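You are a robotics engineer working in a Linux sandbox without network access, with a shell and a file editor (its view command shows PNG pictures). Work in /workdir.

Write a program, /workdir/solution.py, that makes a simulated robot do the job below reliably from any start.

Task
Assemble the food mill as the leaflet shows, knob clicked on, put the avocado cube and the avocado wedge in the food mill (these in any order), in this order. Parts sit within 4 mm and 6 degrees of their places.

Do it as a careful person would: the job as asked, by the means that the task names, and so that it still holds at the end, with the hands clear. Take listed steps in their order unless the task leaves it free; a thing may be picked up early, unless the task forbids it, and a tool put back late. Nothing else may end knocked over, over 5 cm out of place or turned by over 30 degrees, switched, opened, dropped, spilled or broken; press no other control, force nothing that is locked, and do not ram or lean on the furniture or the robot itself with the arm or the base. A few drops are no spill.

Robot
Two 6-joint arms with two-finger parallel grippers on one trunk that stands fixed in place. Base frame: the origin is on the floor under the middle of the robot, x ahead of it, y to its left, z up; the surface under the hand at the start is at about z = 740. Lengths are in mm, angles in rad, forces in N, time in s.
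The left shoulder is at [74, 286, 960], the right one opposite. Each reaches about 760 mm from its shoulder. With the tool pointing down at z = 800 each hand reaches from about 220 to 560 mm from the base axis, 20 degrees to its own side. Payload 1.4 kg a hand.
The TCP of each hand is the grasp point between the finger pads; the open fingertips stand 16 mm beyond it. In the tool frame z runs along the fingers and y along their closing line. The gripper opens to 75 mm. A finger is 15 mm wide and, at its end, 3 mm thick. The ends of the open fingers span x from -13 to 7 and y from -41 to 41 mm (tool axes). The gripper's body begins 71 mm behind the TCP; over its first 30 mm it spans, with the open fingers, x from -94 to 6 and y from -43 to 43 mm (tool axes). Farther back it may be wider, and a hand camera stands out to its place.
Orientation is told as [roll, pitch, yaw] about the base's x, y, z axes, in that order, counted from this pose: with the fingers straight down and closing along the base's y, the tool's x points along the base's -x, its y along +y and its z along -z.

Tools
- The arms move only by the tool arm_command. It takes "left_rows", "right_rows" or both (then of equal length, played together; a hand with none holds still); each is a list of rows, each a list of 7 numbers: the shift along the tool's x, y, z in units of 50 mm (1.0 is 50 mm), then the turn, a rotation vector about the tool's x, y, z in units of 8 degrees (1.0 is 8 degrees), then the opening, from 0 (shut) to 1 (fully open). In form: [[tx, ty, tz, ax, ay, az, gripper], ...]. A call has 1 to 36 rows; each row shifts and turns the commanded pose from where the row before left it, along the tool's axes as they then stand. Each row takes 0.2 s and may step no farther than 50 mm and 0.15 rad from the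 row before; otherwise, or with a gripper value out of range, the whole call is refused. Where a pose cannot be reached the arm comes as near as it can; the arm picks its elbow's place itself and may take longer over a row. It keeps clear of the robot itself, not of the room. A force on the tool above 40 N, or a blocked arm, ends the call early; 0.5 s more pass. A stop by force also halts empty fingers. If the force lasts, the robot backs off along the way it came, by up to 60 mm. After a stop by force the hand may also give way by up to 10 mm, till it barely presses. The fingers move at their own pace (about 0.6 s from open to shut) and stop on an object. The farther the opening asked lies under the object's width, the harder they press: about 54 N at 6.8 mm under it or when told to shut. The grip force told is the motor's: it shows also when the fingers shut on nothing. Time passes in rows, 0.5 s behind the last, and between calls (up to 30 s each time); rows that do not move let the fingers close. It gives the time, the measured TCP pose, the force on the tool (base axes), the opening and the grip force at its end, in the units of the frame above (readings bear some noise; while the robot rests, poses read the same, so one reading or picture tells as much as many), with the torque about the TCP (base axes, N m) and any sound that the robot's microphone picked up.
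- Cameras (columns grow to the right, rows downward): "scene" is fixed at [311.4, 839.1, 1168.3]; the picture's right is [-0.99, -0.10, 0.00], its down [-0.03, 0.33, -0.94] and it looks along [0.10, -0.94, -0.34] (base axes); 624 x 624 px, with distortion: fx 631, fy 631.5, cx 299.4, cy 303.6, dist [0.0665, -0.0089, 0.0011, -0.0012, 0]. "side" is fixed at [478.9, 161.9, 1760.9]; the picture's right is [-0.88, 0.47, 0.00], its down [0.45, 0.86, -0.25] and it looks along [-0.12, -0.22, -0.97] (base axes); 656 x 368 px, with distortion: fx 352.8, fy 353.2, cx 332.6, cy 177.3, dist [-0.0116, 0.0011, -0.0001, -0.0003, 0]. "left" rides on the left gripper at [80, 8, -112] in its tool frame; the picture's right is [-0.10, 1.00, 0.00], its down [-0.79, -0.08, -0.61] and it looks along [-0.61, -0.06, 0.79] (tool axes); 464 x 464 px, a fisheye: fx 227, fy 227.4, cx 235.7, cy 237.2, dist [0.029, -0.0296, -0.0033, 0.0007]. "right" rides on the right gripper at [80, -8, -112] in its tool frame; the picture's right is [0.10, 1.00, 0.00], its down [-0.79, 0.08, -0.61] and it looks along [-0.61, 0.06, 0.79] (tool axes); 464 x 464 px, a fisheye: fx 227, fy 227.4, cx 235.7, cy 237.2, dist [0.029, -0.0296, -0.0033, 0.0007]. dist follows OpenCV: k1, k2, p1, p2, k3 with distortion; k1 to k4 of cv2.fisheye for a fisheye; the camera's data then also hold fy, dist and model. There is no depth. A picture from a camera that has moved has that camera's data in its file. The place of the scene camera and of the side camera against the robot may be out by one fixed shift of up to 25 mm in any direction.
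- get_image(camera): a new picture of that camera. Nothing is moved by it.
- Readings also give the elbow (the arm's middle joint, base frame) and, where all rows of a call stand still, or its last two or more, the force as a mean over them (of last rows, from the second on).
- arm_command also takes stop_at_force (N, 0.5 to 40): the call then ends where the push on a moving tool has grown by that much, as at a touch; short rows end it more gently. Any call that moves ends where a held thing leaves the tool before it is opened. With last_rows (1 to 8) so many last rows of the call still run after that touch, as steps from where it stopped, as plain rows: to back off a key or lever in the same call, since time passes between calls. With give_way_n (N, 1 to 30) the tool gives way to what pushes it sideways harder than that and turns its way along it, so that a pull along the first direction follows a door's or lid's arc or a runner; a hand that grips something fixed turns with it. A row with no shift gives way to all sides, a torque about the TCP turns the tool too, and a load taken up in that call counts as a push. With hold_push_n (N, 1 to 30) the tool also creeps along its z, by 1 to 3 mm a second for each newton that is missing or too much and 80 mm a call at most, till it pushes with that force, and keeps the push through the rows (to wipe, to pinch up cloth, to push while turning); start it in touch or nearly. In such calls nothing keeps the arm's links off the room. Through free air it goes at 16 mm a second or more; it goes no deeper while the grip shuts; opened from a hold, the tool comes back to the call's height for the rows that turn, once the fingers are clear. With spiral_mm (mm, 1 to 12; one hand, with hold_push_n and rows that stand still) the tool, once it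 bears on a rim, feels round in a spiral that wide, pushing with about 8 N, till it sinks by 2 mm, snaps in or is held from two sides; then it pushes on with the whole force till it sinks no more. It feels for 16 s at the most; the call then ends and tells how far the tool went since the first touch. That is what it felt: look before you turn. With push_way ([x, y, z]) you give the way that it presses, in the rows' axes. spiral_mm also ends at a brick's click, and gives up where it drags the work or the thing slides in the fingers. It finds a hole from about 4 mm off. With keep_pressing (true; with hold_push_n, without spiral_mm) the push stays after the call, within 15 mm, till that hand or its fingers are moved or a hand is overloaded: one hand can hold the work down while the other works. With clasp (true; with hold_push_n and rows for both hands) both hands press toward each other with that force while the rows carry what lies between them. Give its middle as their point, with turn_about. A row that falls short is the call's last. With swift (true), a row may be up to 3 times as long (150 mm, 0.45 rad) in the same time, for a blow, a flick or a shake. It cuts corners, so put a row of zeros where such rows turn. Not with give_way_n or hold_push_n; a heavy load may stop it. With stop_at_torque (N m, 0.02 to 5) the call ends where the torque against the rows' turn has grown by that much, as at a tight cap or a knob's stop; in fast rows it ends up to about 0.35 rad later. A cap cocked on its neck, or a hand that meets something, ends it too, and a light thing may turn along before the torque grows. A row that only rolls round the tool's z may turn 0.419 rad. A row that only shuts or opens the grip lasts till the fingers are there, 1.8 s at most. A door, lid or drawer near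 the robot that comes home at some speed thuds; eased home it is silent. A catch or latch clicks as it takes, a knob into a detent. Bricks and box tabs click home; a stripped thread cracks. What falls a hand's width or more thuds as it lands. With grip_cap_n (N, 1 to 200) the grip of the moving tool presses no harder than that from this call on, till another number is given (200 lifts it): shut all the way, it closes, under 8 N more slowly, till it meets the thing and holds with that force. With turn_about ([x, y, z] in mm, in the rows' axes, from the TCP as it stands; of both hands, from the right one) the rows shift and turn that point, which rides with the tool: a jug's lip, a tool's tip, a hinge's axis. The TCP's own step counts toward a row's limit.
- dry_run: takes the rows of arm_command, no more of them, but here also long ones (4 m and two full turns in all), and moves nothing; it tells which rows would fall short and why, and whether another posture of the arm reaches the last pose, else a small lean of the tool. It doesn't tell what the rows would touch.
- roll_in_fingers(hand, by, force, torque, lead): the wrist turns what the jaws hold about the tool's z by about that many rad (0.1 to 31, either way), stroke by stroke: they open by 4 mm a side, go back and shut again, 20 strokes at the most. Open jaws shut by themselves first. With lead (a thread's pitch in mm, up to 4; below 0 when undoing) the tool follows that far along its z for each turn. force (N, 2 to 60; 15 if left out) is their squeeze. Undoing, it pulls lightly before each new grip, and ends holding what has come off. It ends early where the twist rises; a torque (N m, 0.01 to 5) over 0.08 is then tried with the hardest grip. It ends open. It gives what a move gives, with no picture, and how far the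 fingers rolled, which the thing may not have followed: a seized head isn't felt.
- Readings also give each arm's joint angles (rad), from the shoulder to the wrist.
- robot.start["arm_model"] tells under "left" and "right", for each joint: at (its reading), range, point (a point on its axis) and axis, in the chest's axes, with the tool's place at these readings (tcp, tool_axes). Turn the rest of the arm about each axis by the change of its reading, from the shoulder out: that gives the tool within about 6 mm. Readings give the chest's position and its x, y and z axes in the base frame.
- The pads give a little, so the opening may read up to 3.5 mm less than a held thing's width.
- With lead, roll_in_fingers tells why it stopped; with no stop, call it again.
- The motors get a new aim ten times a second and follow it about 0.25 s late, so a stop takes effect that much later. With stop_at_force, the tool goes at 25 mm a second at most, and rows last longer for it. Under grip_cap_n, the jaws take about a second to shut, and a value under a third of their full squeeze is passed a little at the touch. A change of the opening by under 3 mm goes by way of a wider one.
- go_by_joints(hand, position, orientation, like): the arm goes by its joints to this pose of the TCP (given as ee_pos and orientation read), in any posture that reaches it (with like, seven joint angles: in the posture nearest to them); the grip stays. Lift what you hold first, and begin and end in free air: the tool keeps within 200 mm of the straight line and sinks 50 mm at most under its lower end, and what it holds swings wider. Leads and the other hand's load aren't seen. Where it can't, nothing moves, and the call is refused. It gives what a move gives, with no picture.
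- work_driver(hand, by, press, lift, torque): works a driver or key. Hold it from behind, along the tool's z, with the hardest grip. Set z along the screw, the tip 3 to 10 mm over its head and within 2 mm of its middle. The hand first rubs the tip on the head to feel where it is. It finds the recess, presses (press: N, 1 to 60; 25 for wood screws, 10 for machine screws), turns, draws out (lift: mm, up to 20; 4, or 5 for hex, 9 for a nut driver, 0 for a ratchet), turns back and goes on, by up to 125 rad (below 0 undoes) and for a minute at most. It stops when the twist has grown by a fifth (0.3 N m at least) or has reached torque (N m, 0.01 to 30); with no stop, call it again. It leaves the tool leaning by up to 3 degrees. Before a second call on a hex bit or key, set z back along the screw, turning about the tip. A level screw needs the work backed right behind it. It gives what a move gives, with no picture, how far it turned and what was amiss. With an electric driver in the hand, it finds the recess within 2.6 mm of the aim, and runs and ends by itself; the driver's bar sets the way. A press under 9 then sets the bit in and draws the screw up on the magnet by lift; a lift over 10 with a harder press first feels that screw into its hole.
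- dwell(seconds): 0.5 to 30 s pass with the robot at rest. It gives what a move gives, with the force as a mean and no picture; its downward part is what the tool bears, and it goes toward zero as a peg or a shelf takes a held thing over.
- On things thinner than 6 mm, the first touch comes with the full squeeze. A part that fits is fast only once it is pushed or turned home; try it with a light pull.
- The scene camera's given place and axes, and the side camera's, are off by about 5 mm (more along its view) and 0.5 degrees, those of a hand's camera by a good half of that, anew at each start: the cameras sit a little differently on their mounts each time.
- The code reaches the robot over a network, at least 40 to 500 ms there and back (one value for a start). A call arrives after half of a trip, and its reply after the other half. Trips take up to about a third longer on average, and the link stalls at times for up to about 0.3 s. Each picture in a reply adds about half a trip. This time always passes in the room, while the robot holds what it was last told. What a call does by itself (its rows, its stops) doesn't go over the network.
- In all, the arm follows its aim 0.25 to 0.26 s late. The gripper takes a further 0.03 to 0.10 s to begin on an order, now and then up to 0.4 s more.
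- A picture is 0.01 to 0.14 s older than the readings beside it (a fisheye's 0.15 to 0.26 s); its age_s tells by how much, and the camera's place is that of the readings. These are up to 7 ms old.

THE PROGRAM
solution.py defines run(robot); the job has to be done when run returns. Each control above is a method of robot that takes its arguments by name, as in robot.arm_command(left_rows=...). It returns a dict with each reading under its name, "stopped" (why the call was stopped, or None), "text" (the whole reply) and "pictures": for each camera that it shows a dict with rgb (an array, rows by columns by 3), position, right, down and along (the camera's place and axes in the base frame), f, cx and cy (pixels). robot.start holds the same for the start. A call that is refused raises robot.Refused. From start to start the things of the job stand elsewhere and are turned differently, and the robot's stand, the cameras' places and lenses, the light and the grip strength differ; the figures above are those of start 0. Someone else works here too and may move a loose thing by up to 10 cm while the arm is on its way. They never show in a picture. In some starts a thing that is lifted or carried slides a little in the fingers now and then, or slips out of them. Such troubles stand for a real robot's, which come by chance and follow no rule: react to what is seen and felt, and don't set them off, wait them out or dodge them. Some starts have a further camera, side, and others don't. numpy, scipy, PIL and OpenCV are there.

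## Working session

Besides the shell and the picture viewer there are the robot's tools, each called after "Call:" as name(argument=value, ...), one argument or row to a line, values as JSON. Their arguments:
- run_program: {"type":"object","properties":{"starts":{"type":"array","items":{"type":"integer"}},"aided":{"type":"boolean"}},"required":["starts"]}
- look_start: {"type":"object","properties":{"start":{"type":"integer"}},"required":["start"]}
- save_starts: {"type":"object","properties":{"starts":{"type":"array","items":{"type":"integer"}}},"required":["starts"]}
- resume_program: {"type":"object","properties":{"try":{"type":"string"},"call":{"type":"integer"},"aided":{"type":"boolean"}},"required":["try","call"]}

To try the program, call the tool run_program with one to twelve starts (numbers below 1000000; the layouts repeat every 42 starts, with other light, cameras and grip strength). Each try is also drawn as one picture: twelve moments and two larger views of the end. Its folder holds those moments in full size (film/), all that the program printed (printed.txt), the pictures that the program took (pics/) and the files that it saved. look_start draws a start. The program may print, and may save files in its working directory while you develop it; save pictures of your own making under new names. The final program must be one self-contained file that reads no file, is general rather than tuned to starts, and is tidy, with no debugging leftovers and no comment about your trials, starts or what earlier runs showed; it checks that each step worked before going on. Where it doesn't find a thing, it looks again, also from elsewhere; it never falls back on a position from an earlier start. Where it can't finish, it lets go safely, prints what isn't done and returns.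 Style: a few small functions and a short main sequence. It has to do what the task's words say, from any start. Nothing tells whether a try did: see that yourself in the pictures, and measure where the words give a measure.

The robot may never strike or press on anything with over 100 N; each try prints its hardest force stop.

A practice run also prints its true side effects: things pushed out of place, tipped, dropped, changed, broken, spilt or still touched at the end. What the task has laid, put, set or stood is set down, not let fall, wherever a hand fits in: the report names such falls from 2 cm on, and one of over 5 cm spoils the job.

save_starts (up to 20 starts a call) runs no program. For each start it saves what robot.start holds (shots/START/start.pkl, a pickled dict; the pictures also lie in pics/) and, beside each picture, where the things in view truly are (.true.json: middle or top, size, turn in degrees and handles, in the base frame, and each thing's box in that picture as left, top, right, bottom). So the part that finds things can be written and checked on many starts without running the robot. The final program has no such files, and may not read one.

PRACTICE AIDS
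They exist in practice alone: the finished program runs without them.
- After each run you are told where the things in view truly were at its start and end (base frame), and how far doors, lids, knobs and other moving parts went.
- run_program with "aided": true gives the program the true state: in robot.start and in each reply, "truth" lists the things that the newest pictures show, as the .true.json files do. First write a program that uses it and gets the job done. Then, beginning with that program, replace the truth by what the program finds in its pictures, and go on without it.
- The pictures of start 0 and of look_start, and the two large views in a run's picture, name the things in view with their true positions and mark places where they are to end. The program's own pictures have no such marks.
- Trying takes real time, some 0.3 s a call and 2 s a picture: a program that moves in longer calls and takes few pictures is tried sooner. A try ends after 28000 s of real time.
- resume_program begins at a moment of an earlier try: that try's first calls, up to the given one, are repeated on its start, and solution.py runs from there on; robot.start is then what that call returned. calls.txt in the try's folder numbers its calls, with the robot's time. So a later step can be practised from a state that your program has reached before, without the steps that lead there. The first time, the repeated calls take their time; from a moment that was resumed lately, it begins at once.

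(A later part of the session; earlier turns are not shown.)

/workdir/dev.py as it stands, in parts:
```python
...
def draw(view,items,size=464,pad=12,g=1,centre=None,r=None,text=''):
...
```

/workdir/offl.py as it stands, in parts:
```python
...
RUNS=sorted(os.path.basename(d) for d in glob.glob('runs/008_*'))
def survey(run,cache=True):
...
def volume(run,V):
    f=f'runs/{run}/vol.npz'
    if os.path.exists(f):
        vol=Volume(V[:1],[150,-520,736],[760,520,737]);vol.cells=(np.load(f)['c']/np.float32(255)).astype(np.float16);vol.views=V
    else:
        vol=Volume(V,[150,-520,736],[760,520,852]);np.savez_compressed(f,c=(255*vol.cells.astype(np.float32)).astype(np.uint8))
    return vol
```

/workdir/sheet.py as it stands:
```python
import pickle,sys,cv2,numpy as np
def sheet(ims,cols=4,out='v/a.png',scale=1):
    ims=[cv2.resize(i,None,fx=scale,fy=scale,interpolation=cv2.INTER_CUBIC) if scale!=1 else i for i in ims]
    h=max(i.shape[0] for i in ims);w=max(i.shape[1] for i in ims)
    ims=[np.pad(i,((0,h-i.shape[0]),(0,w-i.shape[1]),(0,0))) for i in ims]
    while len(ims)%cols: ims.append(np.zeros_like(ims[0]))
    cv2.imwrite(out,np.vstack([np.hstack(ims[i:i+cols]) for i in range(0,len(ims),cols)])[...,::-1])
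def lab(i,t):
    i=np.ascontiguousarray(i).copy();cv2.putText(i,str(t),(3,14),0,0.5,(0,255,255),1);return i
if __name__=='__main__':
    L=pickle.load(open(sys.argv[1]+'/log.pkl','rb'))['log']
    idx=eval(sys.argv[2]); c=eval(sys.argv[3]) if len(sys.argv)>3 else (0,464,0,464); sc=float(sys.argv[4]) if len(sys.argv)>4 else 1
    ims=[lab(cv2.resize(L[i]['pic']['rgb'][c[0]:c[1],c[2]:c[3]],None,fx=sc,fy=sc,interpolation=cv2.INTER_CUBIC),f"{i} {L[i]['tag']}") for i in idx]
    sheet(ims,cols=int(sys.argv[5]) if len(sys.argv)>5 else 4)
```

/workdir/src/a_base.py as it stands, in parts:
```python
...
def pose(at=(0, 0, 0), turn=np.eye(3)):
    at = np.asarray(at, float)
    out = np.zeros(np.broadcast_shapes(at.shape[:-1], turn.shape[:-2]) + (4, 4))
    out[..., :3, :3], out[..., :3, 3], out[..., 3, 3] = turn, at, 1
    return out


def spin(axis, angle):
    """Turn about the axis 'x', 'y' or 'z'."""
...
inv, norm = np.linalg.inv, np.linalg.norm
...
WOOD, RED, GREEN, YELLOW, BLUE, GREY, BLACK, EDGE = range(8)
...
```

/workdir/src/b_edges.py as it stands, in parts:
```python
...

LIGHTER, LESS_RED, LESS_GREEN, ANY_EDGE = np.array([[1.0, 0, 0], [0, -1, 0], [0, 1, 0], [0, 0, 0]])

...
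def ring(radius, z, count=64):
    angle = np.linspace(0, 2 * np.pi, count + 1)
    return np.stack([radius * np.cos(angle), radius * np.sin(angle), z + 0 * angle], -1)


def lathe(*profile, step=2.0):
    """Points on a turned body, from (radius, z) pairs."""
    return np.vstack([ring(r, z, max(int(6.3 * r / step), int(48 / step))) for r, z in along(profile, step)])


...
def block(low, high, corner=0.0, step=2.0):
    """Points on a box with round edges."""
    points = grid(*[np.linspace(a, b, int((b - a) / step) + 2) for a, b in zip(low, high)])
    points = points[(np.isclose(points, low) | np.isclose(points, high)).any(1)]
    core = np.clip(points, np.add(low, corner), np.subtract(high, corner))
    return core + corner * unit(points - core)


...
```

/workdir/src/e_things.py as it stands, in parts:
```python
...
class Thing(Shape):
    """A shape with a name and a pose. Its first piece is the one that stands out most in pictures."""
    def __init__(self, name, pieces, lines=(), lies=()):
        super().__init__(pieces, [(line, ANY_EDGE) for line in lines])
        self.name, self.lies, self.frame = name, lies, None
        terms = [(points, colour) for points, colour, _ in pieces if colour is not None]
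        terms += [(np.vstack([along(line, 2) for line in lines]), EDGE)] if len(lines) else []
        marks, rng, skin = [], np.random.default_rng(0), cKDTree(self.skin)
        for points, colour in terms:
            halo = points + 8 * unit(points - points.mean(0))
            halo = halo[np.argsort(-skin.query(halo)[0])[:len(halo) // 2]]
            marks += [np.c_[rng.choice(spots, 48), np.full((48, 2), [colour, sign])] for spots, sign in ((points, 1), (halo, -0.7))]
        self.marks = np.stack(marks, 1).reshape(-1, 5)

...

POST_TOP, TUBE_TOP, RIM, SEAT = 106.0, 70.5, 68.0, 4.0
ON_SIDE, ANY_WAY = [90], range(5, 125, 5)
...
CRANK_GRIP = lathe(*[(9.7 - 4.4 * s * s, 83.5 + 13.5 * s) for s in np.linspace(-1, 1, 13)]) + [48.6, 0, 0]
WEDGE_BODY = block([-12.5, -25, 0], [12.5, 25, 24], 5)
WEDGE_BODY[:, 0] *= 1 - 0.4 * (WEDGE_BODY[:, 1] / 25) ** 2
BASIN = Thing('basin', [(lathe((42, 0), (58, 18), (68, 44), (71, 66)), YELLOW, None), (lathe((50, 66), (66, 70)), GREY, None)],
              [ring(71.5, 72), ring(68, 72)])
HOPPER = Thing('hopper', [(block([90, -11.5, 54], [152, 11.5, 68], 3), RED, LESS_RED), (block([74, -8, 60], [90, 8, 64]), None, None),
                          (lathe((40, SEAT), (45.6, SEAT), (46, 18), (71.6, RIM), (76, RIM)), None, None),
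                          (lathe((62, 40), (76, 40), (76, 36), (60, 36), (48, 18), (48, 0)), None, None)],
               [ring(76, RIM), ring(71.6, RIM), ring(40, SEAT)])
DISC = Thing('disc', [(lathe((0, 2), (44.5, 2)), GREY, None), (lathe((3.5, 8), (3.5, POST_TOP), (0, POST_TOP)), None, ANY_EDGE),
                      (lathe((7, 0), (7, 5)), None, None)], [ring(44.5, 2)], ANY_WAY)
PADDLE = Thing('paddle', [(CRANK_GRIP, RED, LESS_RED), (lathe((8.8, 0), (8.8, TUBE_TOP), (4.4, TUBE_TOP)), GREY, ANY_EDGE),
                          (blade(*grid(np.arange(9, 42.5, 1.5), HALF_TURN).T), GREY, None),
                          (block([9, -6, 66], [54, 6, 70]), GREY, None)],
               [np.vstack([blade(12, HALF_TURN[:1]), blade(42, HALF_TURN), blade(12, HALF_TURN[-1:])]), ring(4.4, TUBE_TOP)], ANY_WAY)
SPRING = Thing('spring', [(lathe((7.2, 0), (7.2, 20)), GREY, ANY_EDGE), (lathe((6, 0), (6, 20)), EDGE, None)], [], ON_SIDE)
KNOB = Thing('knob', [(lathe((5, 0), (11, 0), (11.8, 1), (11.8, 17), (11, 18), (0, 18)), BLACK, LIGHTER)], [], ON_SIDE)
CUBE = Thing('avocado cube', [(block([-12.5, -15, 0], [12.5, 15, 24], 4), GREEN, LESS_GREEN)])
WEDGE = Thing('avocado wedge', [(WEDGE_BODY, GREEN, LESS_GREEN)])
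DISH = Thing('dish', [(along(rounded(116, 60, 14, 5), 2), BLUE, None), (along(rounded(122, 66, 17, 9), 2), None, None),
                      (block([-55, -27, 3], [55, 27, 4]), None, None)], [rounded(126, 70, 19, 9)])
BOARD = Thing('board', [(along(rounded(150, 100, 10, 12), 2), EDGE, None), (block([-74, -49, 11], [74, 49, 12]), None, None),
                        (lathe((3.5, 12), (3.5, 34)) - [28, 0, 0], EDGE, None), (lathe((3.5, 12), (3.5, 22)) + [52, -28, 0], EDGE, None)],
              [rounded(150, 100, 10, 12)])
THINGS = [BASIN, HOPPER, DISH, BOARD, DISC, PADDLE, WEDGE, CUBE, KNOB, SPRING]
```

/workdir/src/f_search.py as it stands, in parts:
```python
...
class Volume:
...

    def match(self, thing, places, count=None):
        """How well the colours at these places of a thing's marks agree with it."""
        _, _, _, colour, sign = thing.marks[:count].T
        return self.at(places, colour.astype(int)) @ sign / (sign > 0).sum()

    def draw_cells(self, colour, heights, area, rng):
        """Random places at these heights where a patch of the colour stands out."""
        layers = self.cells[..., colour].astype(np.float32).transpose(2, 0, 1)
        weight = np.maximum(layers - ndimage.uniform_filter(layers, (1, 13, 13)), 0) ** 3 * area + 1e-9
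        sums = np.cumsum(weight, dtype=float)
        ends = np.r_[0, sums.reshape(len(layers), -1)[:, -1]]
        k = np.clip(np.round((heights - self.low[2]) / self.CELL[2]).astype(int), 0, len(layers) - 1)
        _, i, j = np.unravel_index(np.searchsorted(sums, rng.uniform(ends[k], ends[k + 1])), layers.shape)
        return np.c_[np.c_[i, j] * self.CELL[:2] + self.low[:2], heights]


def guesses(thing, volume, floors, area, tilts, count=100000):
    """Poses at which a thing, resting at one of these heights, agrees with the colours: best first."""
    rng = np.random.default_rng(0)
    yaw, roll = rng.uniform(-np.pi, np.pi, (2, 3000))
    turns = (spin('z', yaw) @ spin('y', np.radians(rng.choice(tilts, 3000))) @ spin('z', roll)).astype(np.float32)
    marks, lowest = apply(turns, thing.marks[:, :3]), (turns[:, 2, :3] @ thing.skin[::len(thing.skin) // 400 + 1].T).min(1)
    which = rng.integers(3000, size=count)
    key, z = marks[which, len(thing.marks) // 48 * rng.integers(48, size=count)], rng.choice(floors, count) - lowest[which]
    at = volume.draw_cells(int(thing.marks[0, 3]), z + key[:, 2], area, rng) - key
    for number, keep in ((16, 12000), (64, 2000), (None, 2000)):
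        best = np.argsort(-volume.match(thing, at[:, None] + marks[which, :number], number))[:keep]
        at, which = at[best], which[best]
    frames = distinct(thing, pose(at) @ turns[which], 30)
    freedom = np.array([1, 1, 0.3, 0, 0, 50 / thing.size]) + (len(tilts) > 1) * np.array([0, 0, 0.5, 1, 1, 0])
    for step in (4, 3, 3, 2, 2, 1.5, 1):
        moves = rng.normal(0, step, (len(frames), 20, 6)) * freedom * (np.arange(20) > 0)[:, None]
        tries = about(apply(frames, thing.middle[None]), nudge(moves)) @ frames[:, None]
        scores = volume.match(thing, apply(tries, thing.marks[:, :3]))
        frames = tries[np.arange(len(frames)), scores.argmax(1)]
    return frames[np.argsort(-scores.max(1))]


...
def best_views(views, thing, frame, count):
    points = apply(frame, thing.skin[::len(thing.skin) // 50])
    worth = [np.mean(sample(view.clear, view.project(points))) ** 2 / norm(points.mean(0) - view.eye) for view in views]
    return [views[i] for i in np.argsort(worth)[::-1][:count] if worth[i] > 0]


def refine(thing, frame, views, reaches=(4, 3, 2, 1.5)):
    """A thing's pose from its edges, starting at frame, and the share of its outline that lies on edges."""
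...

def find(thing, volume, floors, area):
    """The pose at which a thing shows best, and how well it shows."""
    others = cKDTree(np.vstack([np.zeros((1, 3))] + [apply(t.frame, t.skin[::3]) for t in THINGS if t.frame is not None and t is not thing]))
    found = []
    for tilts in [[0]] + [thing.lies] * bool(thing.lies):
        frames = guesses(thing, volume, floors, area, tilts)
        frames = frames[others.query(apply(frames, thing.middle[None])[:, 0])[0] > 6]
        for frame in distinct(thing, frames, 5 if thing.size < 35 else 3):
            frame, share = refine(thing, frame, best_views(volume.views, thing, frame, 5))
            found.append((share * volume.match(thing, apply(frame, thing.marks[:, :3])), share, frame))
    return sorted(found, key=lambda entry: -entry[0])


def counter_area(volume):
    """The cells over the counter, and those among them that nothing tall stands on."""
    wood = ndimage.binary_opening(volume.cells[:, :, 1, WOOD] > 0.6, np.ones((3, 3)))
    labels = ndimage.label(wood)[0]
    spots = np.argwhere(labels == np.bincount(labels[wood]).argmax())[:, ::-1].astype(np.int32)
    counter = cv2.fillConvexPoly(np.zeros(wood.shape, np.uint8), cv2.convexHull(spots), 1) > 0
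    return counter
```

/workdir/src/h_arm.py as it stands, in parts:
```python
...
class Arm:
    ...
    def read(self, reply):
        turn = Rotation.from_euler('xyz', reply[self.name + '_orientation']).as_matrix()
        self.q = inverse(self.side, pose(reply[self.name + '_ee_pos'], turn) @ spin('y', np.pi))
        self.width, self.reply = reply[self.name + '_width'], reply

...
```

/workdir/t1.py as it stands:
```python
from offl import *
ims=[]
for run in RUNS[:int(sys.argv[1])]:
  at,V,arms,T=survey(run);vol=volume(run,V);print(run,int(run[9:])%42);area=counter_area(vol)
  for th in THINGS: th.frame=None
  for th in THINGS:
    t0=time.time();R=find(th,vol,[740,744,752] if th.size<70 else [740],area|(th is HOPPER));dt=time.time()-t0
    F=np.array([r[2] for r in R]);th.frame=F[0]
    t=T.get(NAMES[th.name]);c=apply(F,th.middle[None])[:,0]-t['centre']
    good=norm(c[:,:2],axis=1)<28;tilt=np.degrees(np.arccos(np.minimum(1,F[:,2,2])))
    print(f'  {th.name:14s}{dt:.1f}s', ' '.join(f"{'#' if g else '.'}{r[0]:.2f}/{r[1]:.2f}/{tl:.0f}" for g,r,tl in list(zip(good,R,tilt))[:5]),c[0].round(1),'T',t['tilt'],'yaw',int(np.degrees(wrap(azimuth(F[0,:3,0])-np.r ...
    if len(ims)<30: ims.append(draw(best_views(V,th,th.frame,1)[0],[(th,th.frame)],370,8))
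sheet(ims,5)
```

View /workdir/v/a.png

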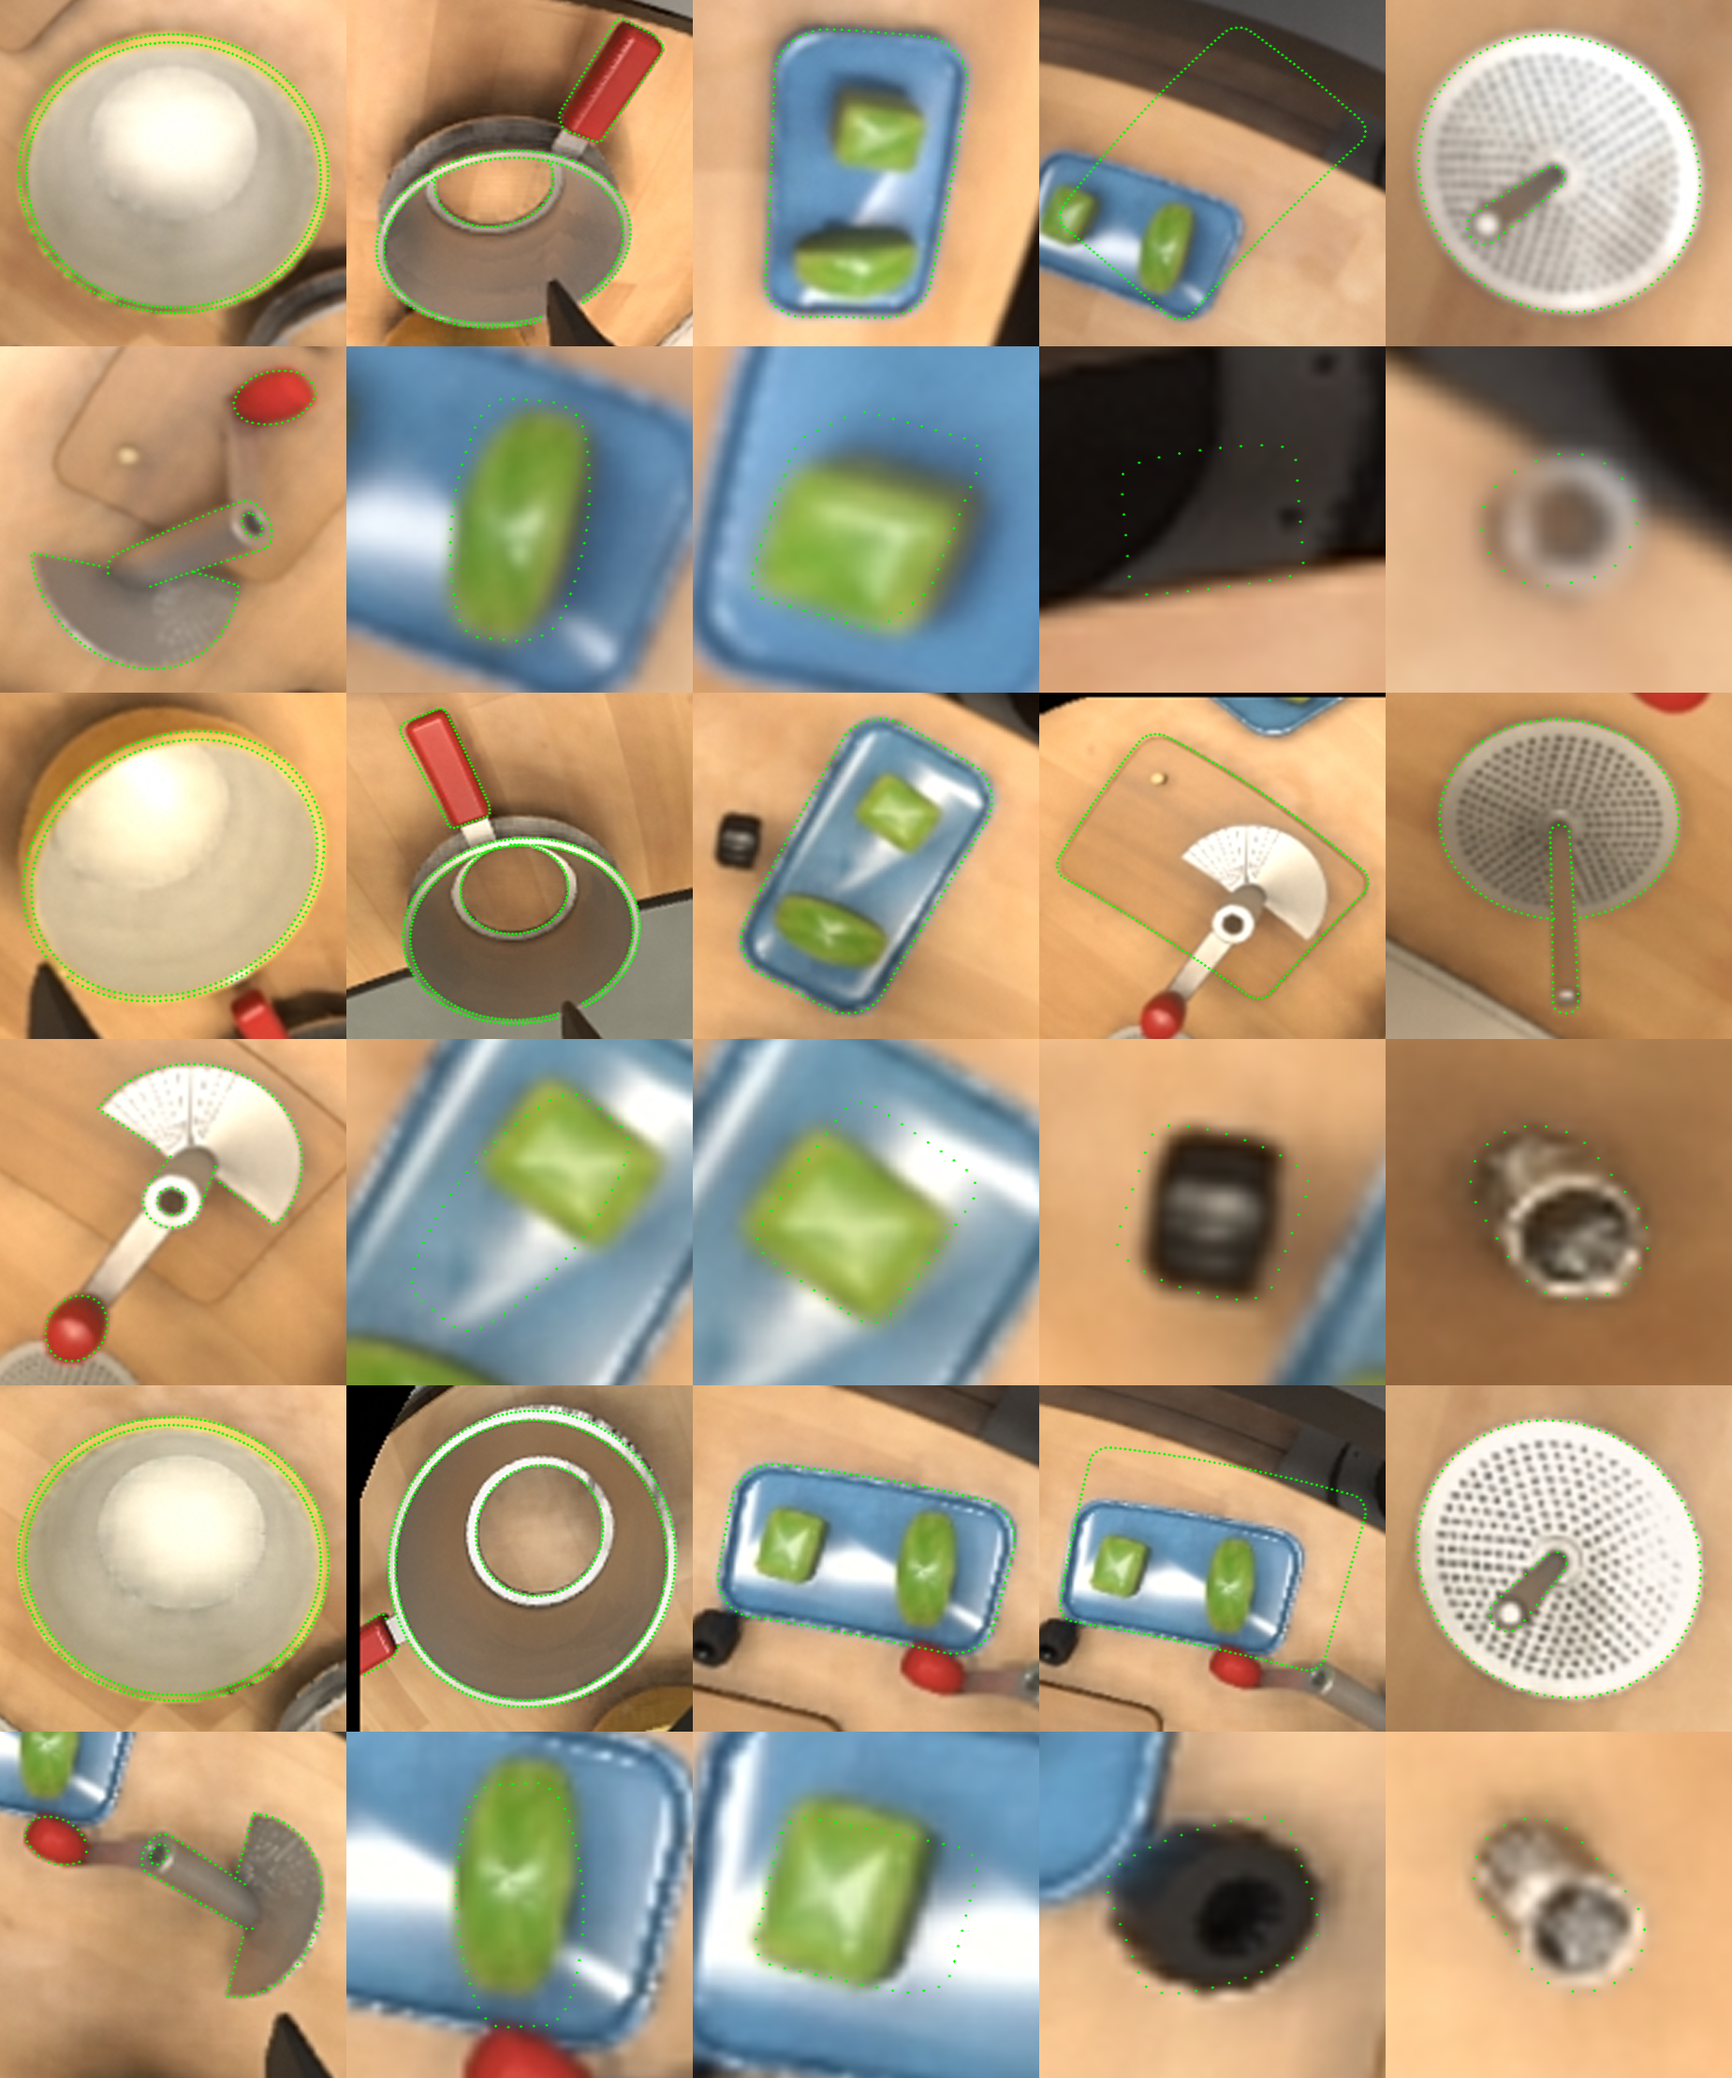

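```bash
cd /workdir; sed -i 's/\[0, 1, 0\], \[0, 0, 0\]\])/[0, 0.6, -0.8], [0, 0, 0]])/' src/b_edges.py
cat > t2.py <<'E'
from offl import *
D=[]
for run in [r for r in RUNS if r[9:] not in('65','51')]:
    at,V,arms,T=survey(run);D.append((run,V,T))
def tframe(T,th,n): t=T[n];return pose(t['centre'])@spin('z',np.radians(t['yaw']))@pose(-th.middle)
G={}
for run,V,T in D:
    vol=volume(run,V);area=counter_area(vol)
    G[run]={n:find(th,vol,[740],area)[0][2] for n,th in(('d',DISH),('b',BASIN),('p',DISC))}
pickle.dump(G,open('G.pkl','wb'))
def scan(make,p0,steps,init,name,runs=D,tilt=False):
    def score(p):
        th=make(*p);out=[]
        for run,V,T in runs:
            f=init(th,run,T);f,s=refine(th,f,best_views(V,th,f,5),(3,2,1.5));out.append(s)
        return np.mean(out)
    p=np.array(p0,float);b=score(p);print(name,p,b)
    for rnd in range(2):
        for i,st in enumerate(steps):
            for sg in(1,-1):
                ok=False
                while st:
                    q=p.copy();q[i]+=sg*st/(1+rnd);s=score(q)
                    if s<=b+.001: break
                    p,b,ok=q,s,True
                if ok: break
        print(name,p,b)
    return p
def ondish(n):
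    def init(th,run,T):
        g=G[run]['d'][:3,3]-T['blue tasting dish']['centre'];g[2]+=4;return pose(g)@tframe(T,th,n)
    return init
def mkcube(a,b,h,c,tp):
    P=block([-a,-b,0],[a,b,h],c);P[:,:2]*=1-tp*(2*P[:,2:]/h-1);return Thing('c',[(P,GREEN,LESS_GREEN)])
def mkwedge(a,b,h,c,tw,th_,tp):
    P=block([-a,-b,0],[a,b,h],c);u=(P[:,1]/b)**2;P[:,0]*=(1-tw*u)*(1-tp*(2*P[:,2]/h-1));P[:,2]*=1-th_*u;return Thing('c',[(P,GREEN,LESS_GREEN)])
scan(mkcube,[12.5,15,24,4,0],[.5,.5,1,1,.04],ondish('avocado cube'),'cube',D[:6])
scan(mkwedge,[12.5,25,24,5,.4,0,0],[.5,.5,1,1,.06,.08,.05],ondish('avocado wedge'),'wedge',D[:6])
def mkbasin(r1,r2,dz): return Thing('b',[BASIN.pieces[0]],[ring(r1,72),ring(r2,72+dz)])
scan(mkbasin,[71.5,68,0],[.4,.4,0],lambda th,run,T:G[run]['b'],'basin',D[:4])
def mkknob(r,c,h): return Thing('k',[(lathe((5,0),(r-c,0),(r,c),(r,h-c),(r-c,h),(0,h)),BLACK,LIGHTER)])
def kinit(th,run,T):
    g=G[run]['b'][:3,3]-T['yellow pudding basin']['centre'];g[2]=0;return pose(g)@tframe(T,th,'lock knob')
scan(mkknob,[11.8,1,18],[.4,.6,.6],kinit,'knob',[d for d in D if d[2]['lock knob']['tilt']==0])
E
python3 t2.py
```

```text
cube [12.5 15.  24.   4.   0. ] 0.488787326073687
cube [11.   14.   23.    4.   -0.08] 0.891970415719241
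cube [10.75 14.   23.5   4.   -0.1 ] 0.8983736428724849
wedge [12.5 25.  24.   5.   0.4  0.   0. ] 0.3968412518263433
wedge [10.5  23.5  23.    5.    0.4   0.4  -0.15] 0.8374246274774094
wedge [10.5  23.5  23.    5.    0.4   0.4  -0.15] 0.8374246274774094
basin [71.5 68.   0. ] 0.5284183052468845
basin [72.7 67.2  0. ] 0.8457862113100107
basin [72.5 67.   0. ] 0.8489431715339162
knob [11.8  1.  18. ] 0.684868995695337
knob [11.   1.6 18. ] 0.8857630040072241
knob [11.4  1.9 18. ] 0.9300755064085252
```

```bash
cd /workdir; python3 - <<'E'
s=open('t2.py').read()
s=s[:s.index("G={}")]+"G=pickle.load(open('G.pkl','rb'))\n"+s[s.index("def scan"):s.index("def mkcube")]
s+='''
def mkwedge(a,b,h,c,tw,th_,tp,up):
    P=block([-a,-b,0],[a,b,h],c);u=(P[:,1]/b)**2;z=P[:,2]/h;P[:,0]*=(1-tw*u)*(1-tp*(2*z-1));P[:,2]=h*(up*u+z*(1-(th_+up)*u));return Thing('c',[(P,GREEN,LESS_GREEN)])
p=scan(mkwedge,[10.5,24,23,4,.4,0.1,-.15,.3],[.5,.5,1,1,.06,.08,.05,.08],ondish('avocado wedge'),'wedge',D[:6])
th=mkwedge(*p);run,V,T=D[0];f=ondish('avocado wedge')(th,run,T);f,s=refine(th,f,best_views(V,th,f,5))
ims=[draw(v,[(th,f)],300,8) for v in best_views(V,th,f,6)]
P=block([-10.75,-14,0],[10.75,14,23.5],4);P[:,:2]*=1+.1*(2*P[:,2:]/23.5-1);th=Thing('c',[(P,GREEN,LESS_GREEN)]);f=ondish('avocado cube')(th,run,T);f,s=refine(th,f,best_views(V,th,f,5))
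ims+=[draw(v,[(th,f)],300,8) for v in best_views(V,th,f,6)]
f=G[run]['b'];f=refine(BASIN,f,best_views(V,BASIN,f,5))[0]
vs=sorted(V,key=lambda v:abs(norm(v.eye[:2]-f[:2,3])-260))[:8]
ims+=[draw(v,[(np.vstack([ring(r,z,40) for r,z in((42,0),(58,18),(68,44),(72.5,72))]),f)],300,8) for v in vs[:6]]
sheet(ims,6)
'''
open('t3.py','w').write(s)
E
python3 t3.py
```

```text
wedge [10.5  24.   23.    4.    0.4   0.1  -0.15  0.3 ] 0.7650402239459654
wedge [10.5  23.5  23.    4.    0.4   0.34 -0.15  0.14] 0.8787245326336409
wedge [10.75 23.5  23.    4.    0.4   0.34 -0.15  0.18] 0.8903812147737598
```

View /workdir/v/a.png

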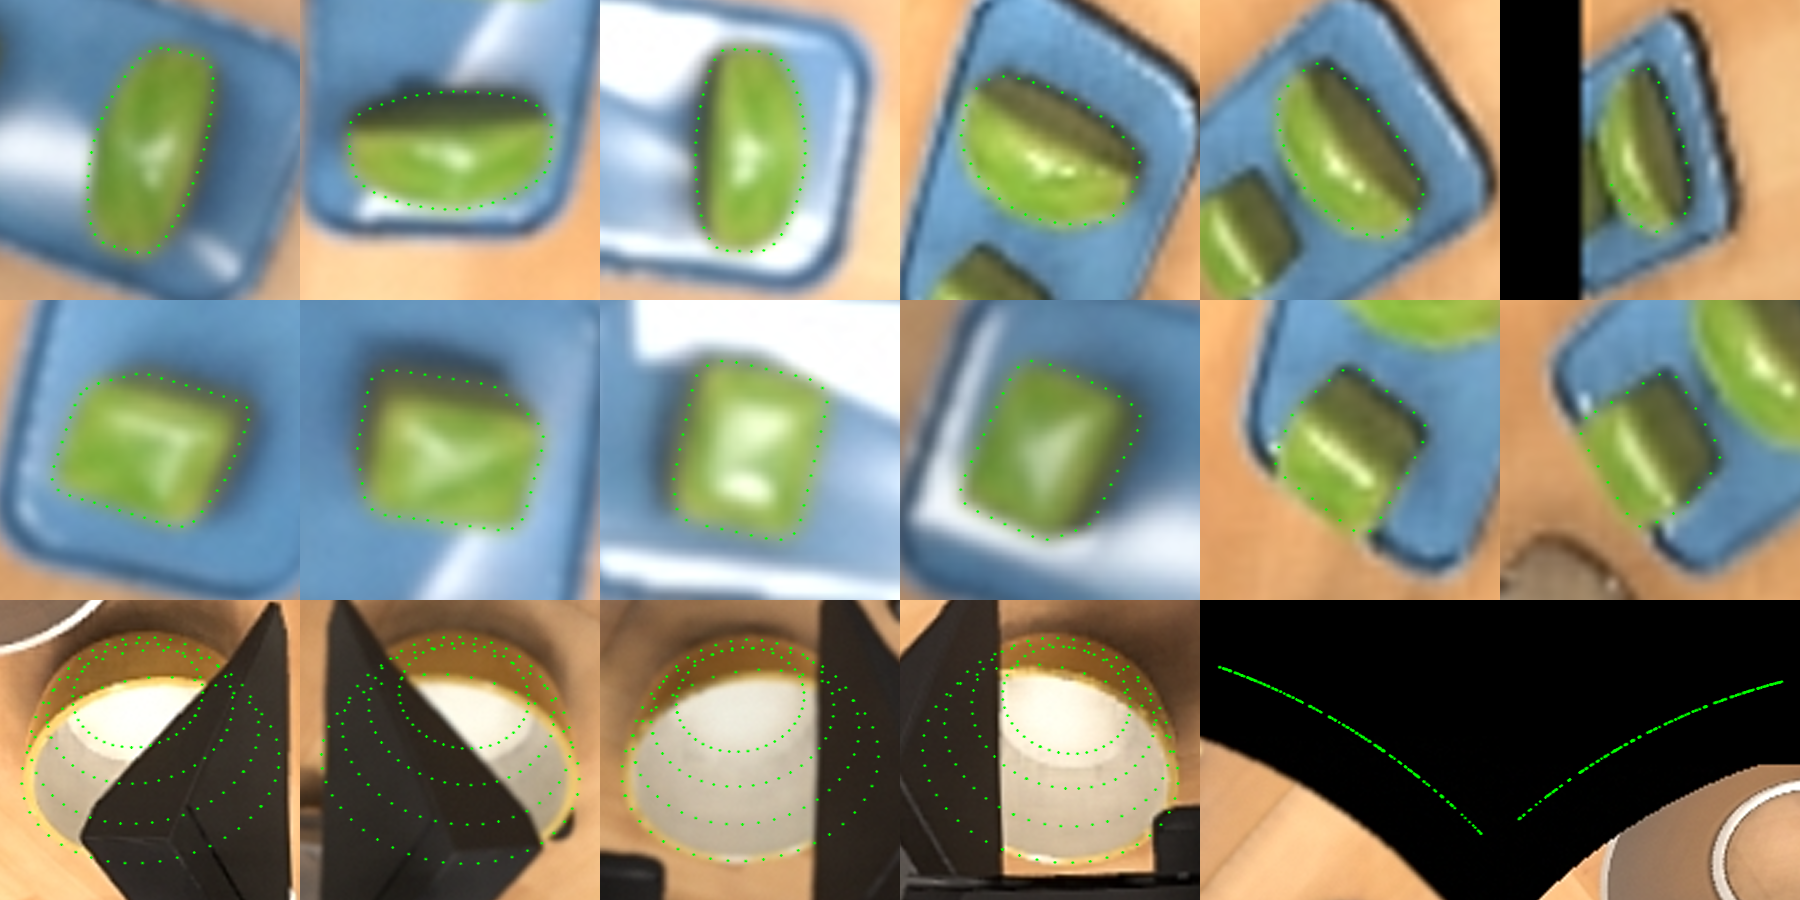

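```bash
cd /workdir; python3 - <<'E'
p='src/e_things.py';s=open(p).read()
a=s.index("WEDGE_BODY = ");b=s.index("\nBASIN =");s=s[:a]+s[b:]
s=s.replace('''POST_TOP, TUBE_TOP''','''def chunk(length, taper):
    """A piece of avocado: widest at the top, and thinner toward its ends."""
    x, y, z = block([-10.75, -length / 2, 0], [10.75, length / 2, 23.3], 4).T
    end, flare = taper * (2 * y / length) ** 2, 0.88 + z / 95
    return np.stack([x * (1 - end) * flare, y * (1 if taper else flare), z + end * (10.5 - 1.3 * z)], -1)


POST_TOP, TUBE_TOP''')
s=s.replace("(block([-12.5, -15, 0], [12.5, 15, 24], 4), GREEN","(chunk(28, 0), GREEN").replace("(WEDGE_BODY, GREEN","(chunk(47, 0.4), GREEN")
s=s.replace("[ring(71.5, 72), ring(68, 72)]","[ring(72.5, 72), ring(67, 72)]")
s=s.replace("lathe((5, 0), (11, 0), (11.8, 1), (11.8, 17), (11, 18), (0, 18))","lathe((5, 0), (9.5, 0), (11.4, 1.9), (11.4, 16.1), (9.5, 18), (0, 18))")
s=s.replace("(block([-74, -49, 11], [74, 49, 12]), None, None)","(block([-74, -49, 11], [74, 49, 12]), WOOD, None)")
s=s.replace("(halo, -0.7))]","(halo, -0.7 * (colour != WOOD)))]")
open(p,'w').write(s)
p='src/f_search.py';s=open(p).read()
a=s.index("    def at(");b=s.index("    def draw_cells")
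s=s[:a]+'''    def match(self, thing, places, count=None):
        """How well the colours at these places of a thing's marks agree with it."""
        colour, sign = thing.marks[:count, 3].astype(int), thing.marks[:count, 4]
        i, j, k = (np.clip((places[..., n] - self.low[n]) / self.CELL[n] + 0.5, 0, self.cells.shape[n] - 1).astype(np.int32)
                   for n in range(3))
        return (self.cells[i, j, k, colour] * (self.area[i, j] | (sign < 0))).astype(np.float32) @ sign / (sign > 0).sum()

'''+s[b:]
s=s.replace("def draw_cells(self, colour, heights, area, rng):","def draw_cells(self, colour, heights, rng):").replace("** 3 * area","** 3 * self.area")
s=s.replace("def guesses(thing, volume, floors, area, tilts","def guesses(thing, volume, floors, tilts").replace("z + key[:, 2], area, rng)","z + key[:, 2], rng)").replace("def find(thing, volume, floors, area)","def find(thing, volume, floors)").replace("floors, area, tilts)","floors, tilts)")
s=s.replace("""    key, z = marks[which, len(thing.marks) // 48 * rng.integers(48, size=count)], rng.choice(floors, count) - lowest[which]
""","""    keys = marks[:, ::len(thing.marks) // 48]
    key = keys.mean(1)[which] if keys[0].std(0).max() < 20 else keys[which, rng.integers(48, size=count)]
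    z = rng.choice(floors, count) - lowest[which]
""")
s=s.replace("    return counter\n","    return ndimage.binary_erosion(counter)\n")
open(p,'w').write(s)
s=open('t1.py').read()
s=s.replace("t0=time.time();R=find(th,vol,[740,744,752] if th.size<70 else [740],area|(th is HOPPER))","vol.area=area|(th is HOPPER);t0=time.time();R=find(th,vol,[740,744,752] if th.size<70 else [740])")
s=s.replace("    print(f'  {th","    if th.size<65 and th is not DISC or not good[0] or th is BOARD: print(f'  {th").replace("if len(ims)<30:","if th in(KNOB,SPRING,PADDLE):").replace("370,8","300,8").replace("sheet(ims,5)","sheet(ims,6)")
open('t1.py','w').write(s)
E
python3 -c "
from dev import *
print([(t.name,round(t.size),len(t.skin)) for t in THINGS])"; python3 t1.py 12
```

```text
[('basin', 77, 9696), ('hopper', 119, 17694), ('dish', 64, 3646), ('board', 89, 8495), ('disc', 68, 3180), ('paddle', 67, 3527), ('avocado wedge', 24, 1370), ('avocado cube', 20, 956), ('knob', 13, 689), ('spring', 12, 600)]
008_start126 0
  dish          0.6s #0.67/0.90/0 #0.21/0.48/0 .0.13/0.37/0 [ 1.  -3.3  1. ] T 0 yaw 179
  board         0.8s #0.20/0.39/0 .0.06/0.12/0 .0.05/0.13/0 [ 0.6 -2.  -4.7] T 0 yaw 0
  avocado wedge 0.6s #0.43/0.85/0 #0.42/0.86/0 #0.41/0.85/0 #0.32/0.59/0 .0.10/0.28/0 [ 0.5 -2.8 -1.7] T 0 yaw 179
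  avocado cube  0.7s #0.45/0.82/0 #0.44/0.83/0 #0.21/0.42/0 #0.14/0.30/0 .0.13/0.28/0 [ 1.5 -2.6 -1.8] T 0 yaw 179
  knob          1.0s #0.26/0.94/0 #0.24/0.78/100 #0.24/0.75/95 #0.23/0.78/99 #0.23/0.74/76 [ 0.4 -2.3 -0.7] T 0 yaw 114
  spring        1.3s #0.34/0.68/0 .0.20/0.52/91 #0.18/0.47/88 .0.17/0.45/93 .0.17/0.47/0 [ 0.3 -3.1  0.7] T 0 yaw -92
008_start47 5
  dish          0.6s #0.57/0.76/0 .0.15/0.42/0 .0.12/0.37/0 [-1.9 -3.3 -0.1] T 0 yaw 0
  board         0.9s #0.32/0.57/0 .0.13/0.32/0 .0.05/0.13/0 [-0.9 -6.3  3.1] T 0 yaw 0
  avocado wedge 0.7s #0.46/0.91/0 .0.20/0.51/0 .0.19/0.39/0 .0.19/0.51/0 .0.15/0.39/0 [-1.8 -3.8 -2.2] T 0 yaw 0
  avocado cube  0.8s #0.38/0.87/0 #0.37/0.87/0 #0.21/0.40/0 #0.16/0.29/0 #0.13/0.28/0 [-1.5 -2.8 -2. ] T 0 yaw 0
  knob          0.9s #0.46/0.85/98 #0.45/0.80/86 #0.42/0.70/0 #0.34/0.56/99 #0.33/0.66/94 [-2.8 -3.3 -0.8] T 85 yaw 174
  spring        1.2s #0.36/0.67/0 .0.16/0.40/0 #0.15/0.38/89 #0.15/0.34/84 .0.14/0.33/90 [ 2.9 -7.6 -1.8] T 0 yaw 0
008_start50 8
  dish          0.6s #0.58/0.80/0 .0.20/0.47/0 #0.19/0.43/0 [ 1.8 -1.1  0.5] T 0 yaw 179
  board         1.0s #0.47/0.66/0 .0.07/0.16/0 .0.06/0.13/0 [ 2.8 -3.5  2.2] T 0 yaw 0
  avocado wedge 0.6s #0.48/0.91/0 #0.45/0.90/0 .0.12/0.28/0 .0.11/0.30/0 .0.11/0.27/0 [ 1.1 -0.  -1.8] T 0 yaw 178
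  avocado cube  0.6s #0.46/0.89/0 #0.43/0.87/0 #0.20/0.39/0 #0.19/0.39/0 #0.14/0.24/0 [ 1.4 -1.1 -1.8] T 0 yaw -179
  knob          1.0s #0.48/0.71/67 #0.48/0.68/0 #0.46/0.65/93 #0.46/0.68/102 #0.45/0.62/98 [ 2.2 -1.3  0.4] T 143 yaw 22
  spring        1.1s #0.37/0.57/0 .0.22/0.49/93 #0.18/0.41/93 #0.18/0.39/91 #0.16/0.37/92 [ 0.5 -0.5 -0.3] T 0 yaw 76
008_start51 9
  dish          0.9s #0.62/0.84/0 #0.22/0.46/0 #0.22/0.47/0 [7.7 9.  0.9] T 0 yaw -178
  board         1.0s #0.48/0.72/0 .0.08/0.20/0 .0.06/0.13/0 [ 9.  14.6  4.3] T 0 yaw 1
  avocado wedge 0.8s #0.50/0.91/0 #0.50/0.93/0 .0.14/0.36/0 .0.14/0.32/0 .0.12/0.29/0 [ 7.8  8.7 -1.5] T 0 yaw -179
  avocado cube  0.6s #0.50/0.88/0 #0.20/0.43/0 #0.16/0.30/0 .0.14/0.27/0 #0.13/0.25/0 [ 9.5  9.4 -0.8] T 0 yaw -178
  knob          1.0s #0.55/0.94/0 #0.50/0.81/99 #0.49/0.73/84 #0.48/0.77/85 #0.47/0.74/84 [ 2.4 20.5 -1.1] T 0 yaw -174
  spring        1.4s #0.28/0.52/0 #0.23/0.47/91 .0.20/0.43/90 #0.20/0.44/94 #0.18/0.43/93 [2.4 9.3 0.8] T 0 yaw -73
008_start58 16
  dish          0.7s #0.45/0.72/0 #0.17/0.43/0 .0.15/0.36/0 [5.7 2.9 0.6] T 0 yaw -178
  board         1.0s #0.55/0.76/0 .0.07/0.15/0 .0.06/0.13/0 [5.  5.3 4.9] T 0 yaw 0
  avocado wedge 0.6s #0.51/0.89/0 #0.50/0.90/0 #0.50/0.89/0 .0.18/0.42/0 .0.17/0.47/0 [ 4.5  2.6 -2.1] T 0 yaw -178
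  avocado cube  0.6s #0.44/0.93/0 .0.26/0.58/0 .0.17/0.28/0 .0.16/0.27/0 .0.16/0.28/0 [ 5.1  3.5 -1.7] T 0 yaw -177
  knob          1.0s #0.39/0.80/95 #0.35/0.78/94 #0.32/0.72/103 #0.30/0.65/75 .0.07/0.20/88 [ 5.5  5.8 -1.7] T 0 yaw 89
  spring        1.6s #0.35/0.61/0 #0.24/0.52/89 #0.19/0.44/84 .0.15/0.36/0 #0.13/0.30/88 [ 7.7  6.4 -0.8] T 0 yaw 15
008_start59 17
  dish          0.6s #0.59/0.81/0 #0.19/0.45/0 .0.17/0.42/0 [8.5 9.8 0.3] T 0 yaw -178
  board         0.9s #0.45/0.65/0 .0.14/0.31/0 .0.06/0.13/0 [13.2 11.8  3. ] T 0 yaw 1
  paddle        1.7s .0.07/0.20/106 .0.06/0.16/49 .0.05/0.15/115 .0.05/0.16/3 .0.04/0.17/3 [330.7  77.3  12. ] T 71 yaw -155
  avocado wedge 0.5s #0.48/0.92/0 #0.46/0.91/0 .0.12/0.29/0 .0.11/0.34/0 .0.11/0.23/0 [ 8.7 11.  -1.8] T 0 yaw -178
  avocado cube  0.5s #0.40/0.87/0 #0.32/0.64/0 #0.23/0.48/0 .0.15/0.29/0 .0.14/0.27/0 [ 8.   9.6 -1.4] T 0 yaw 1
  knob          0.9s #0.59/0.94/0 #0.54/0.85/86 #0.53/0.85/90 #0.51/0.85/83 #0.50/0.83/99 [12.8 16.8 -0.7] T 0 yaw 128
  spring        1.0s #0.38/0.71/0 #0.27/0.54/87 .0.18/0.43/90 .0.15/0.33/0 #0.14/0.34/86 [15.1 11.4  0.7] T 0 yaw -148
008_start65 23
  dish          0.6s #0.56/0.77/0 .0.21/0.45/0 .0.17/0.40/0 [-10.3 -14.7   2.3] T 0 yaw 177
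  board         1.1s #0.48/0.67/0 .0.06/0.11/0 .0.05/0.13/0 [ -7.3 -20.3   3.7] T 0 yaw -2
  avocado wedge 0.6s #0.45/0.90/0 #0.45/0.89/0 .0.14/0.32/0 .0.12/0.31/0 .0.12/0.30/0 [-10.6 -16.1  -2.5] T 0 yaw -2
  avocado cube  0.6s #0.42/0.84/0 #0.18/0.34/0 #0.18/0.34/0 .0.16/0.28/0 .0.15/0.26/0 [ -8.5 -15.2  -1.4] T 0 yaw -2
  knob          0.9s #0.56/0.93/0 #0.52/0.81/86 #0.52/0.81/98 #0.49/0.81/90 #0.49/0.88/92 [ -1.8 -25.1  -0.9] T 0 yaw -41
  spring        1.1s #0.34/0.73/92 #0.33/0.71/91 #0.31/0.65/108 .0.16/0.39/0 .0.15/0.34/92 [  0.2 -25.4  -0.4] T 90 yaw -3
008_start67 25
  dish          0.6s #0.38/0.69/0 .0.17/0.42/0 .0.09/0.36/0 [ 3.2  1.3 -0.2] T 0 yaw 0
  board         1.2s #0.44/0.72/0 .0.07/0.17/0 #0.06/0.12/0 [3.8 0.1 4.5] T 0 yaw 0
  avocado wedge 0.6s #0.44/0.86/0 #0.43/0.84/0 .0.15/0.37/0 .0.14/0.47/0 .0.12/0.27/0 [ 3.2  0.8 -2.5] T 0 yaw 179
  avocado cube  0.6s #0.43/0.92/0 #0.22/0.41/0 #0.16/0.30/0 .0.14/0.28/0 .0.14/0.26/0 [ 3.5  1.1 -1.5] T 0 yaw 178
  knob          1.0s #0.39/0.94/0 #0.38/0.85/83 #0.31/0.74/81 #0.27/0.78/85 #0.25/0.79/80 [ 3.  -0.4 -1.2] T 0 yaw 84
  spring        1.1s #0.31/0.56/0 #0.20/0.45/86 #0.19/0.40/85 .0.15/0.38/94 #0.14/0.34/89 [4.6 1.1 1.1] T 0 yaw -88
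008_start69 27
  dish          0.5s #0.50/0.70/0 #0.18/0.46/0 .0.18/0.41/0 [-0.1  6.4  1.1] T 0 yaw -178
  board         0.8s #0.35/0.53/0 .0.05/0.11/0 .0.04/0.10/0 [ 3.6 10.6  4.2] T 0 yaw 1
  avocado wedge 0.5s #0.47/0.90/0 #0.44/0.90/0 #0.13/0.23/0 .0.09/0.28/0 .0.09/0.31/0 [ 0.6  7.8 -1.9] T 0 yaw 1
  avocado cube  0.5s #0.38/0.88/0 .0.24/0.47/0 #0.16/0.37/0 #0.13/0.27/0 .0.12/0.23/0 [ 0.8  6.4 -1.1] T 0 yaw -177
  knob          1.2s #0.40/0.85/0 .0.16/0.33/90 .0.15/0.32/88 .0.13/0.27/0 .0.11/0.22/90 [4.3 7.3 0.9] T 180 yaw -137
  spring        1.0s #0.38/0.59/0 #0.20/0.39/95 #0.17/0.37/91 #0.15/0.29/95 #0.15/0.33/90 [-1.6  8.2 -2. ] T 0 yaw -23
008_start73 31
  dish          0.6s #0.48/0.66/0 #0.17/0.36/0 .0.10/0.27/0 [15.2  1.5  2.5] T 0 yaw 0
  board         1.2s #0.50/0.73/0 .0.07/0.14/0 #0.06/0.14/0 [16.6  0.5  4.7] T 0 yaw 0
  avocado wedge 0.6s #0.43/0.76/0 #0.41/0.75/0 .0.10/0.26/0 .0.08/0.34/0 .0.08/0.25/0 [15.6  1.9 -1.5] T 0 yaw 179
  avocado cube  0.8s #0.47/0.92/0 #0.21/0.35/0 #0.17/0.29/0 .0.15/0.26/0 .0.13/0.21/0 [16.2  2.3 -1.4] T 0 yaw -178
  knob          1.1s #0.37/0.94/0 #0.29/0.73/73 .0.13/0.27/91 .0.12/0.33/94 .0.11/0.29/0 [16.1  1.  -1.2] T 0 yaw -148
  spring        1.3s #0.36/0.60/0 .0.22/0.48/90 #0.21/0.45/90 #0.17/0.35/85 .0.15/0.42/0 [16.6  1.1 -0.7] T 0 yaw -151
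008_start77 35
  dish          0.8s #0.64/0.85/0 #0.24/0.53/0 #0.23/0.48/0 [-4.2  1.6  1.4] T 0 yaw -179
  board         0.8s #0.37/0.64/0 .0.09/0.22/0 .0.06/0.13/0 [-3.4  2.2  4. ] T 0 yaw 0
  avocado wedge 0.6s #0.55/0.87/0 #0.54/0.87/0 #0.54/0.87/0 .0.11/0.27/0 .0.09/0.24/0 [-4.   1.9 -1. ] T 0 yaw -179
  avocado cube  0.6s #0.44/0.83/0 #0.43/0.82/0 #0.15/0.30/0 #0.15/0.28/0 .0.14/0.24/0 [-4.7  1.1 -0.6] T 0 yaw -179
  knob          1.0s #0.55/0.93/0 #0.51/0.84/87 #0.50/0.80/88 #0.50/0.85/90 #0.45/0.82/97 [-5.1  4.2 -1.2] T 0 yaw -89
  spring        1.3s #0.37/0.70/0 #0.24/0.49/92 #0.22/0.46/92 #0.21/0.43/74 .0.17/0.43/91 [-3.8  3.   0.3] T 0 yaw 74
008_start86 2
  dish          0.6s #0.55/0.76/0 #0.18/0.44/0 .0.16/0.44/0 [10.1 -2.   1. ] T 0 yaw -179
  board         0.9s #0.38/0.67/0 .0.07/0.17/0 .0.06/0.15/0 [10.2 -0.5  4.8] T 0 yaw 0
  avocado wedge 0.6s #0.51/0.85/0 #0.50/0.85/0 #0.45/0.85/0 .0.10/0.23/0 .0.09/0.26/0 [10.  -2.1 -1.7] T 0 yaw 179
  avocado cube  0.6s #0.45/0.81/0 #0.44/0.80/0 #0.44/0.83/0 #0.16/0.29/0 #0.15/0.27/0 [10.7 -2.  -1.8] T 0 yaw -179
  knob          1.0s #0.31/0.91/0 #0.29/0.84/100 .0.14/0.33/92 .0.10/0.28/95 .0.10/0.25/91 [ 9.4 -1.8 -0.9] T 0 yaw 68
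  spring        1.2s #0.22/0.47/0 .0.18/0.46/95 #0.18/0.40/81 #0.18/0.44/90 #0.17/0.40/88 [ 9.1 -1.1  5.7] T 0 yaw -158
```

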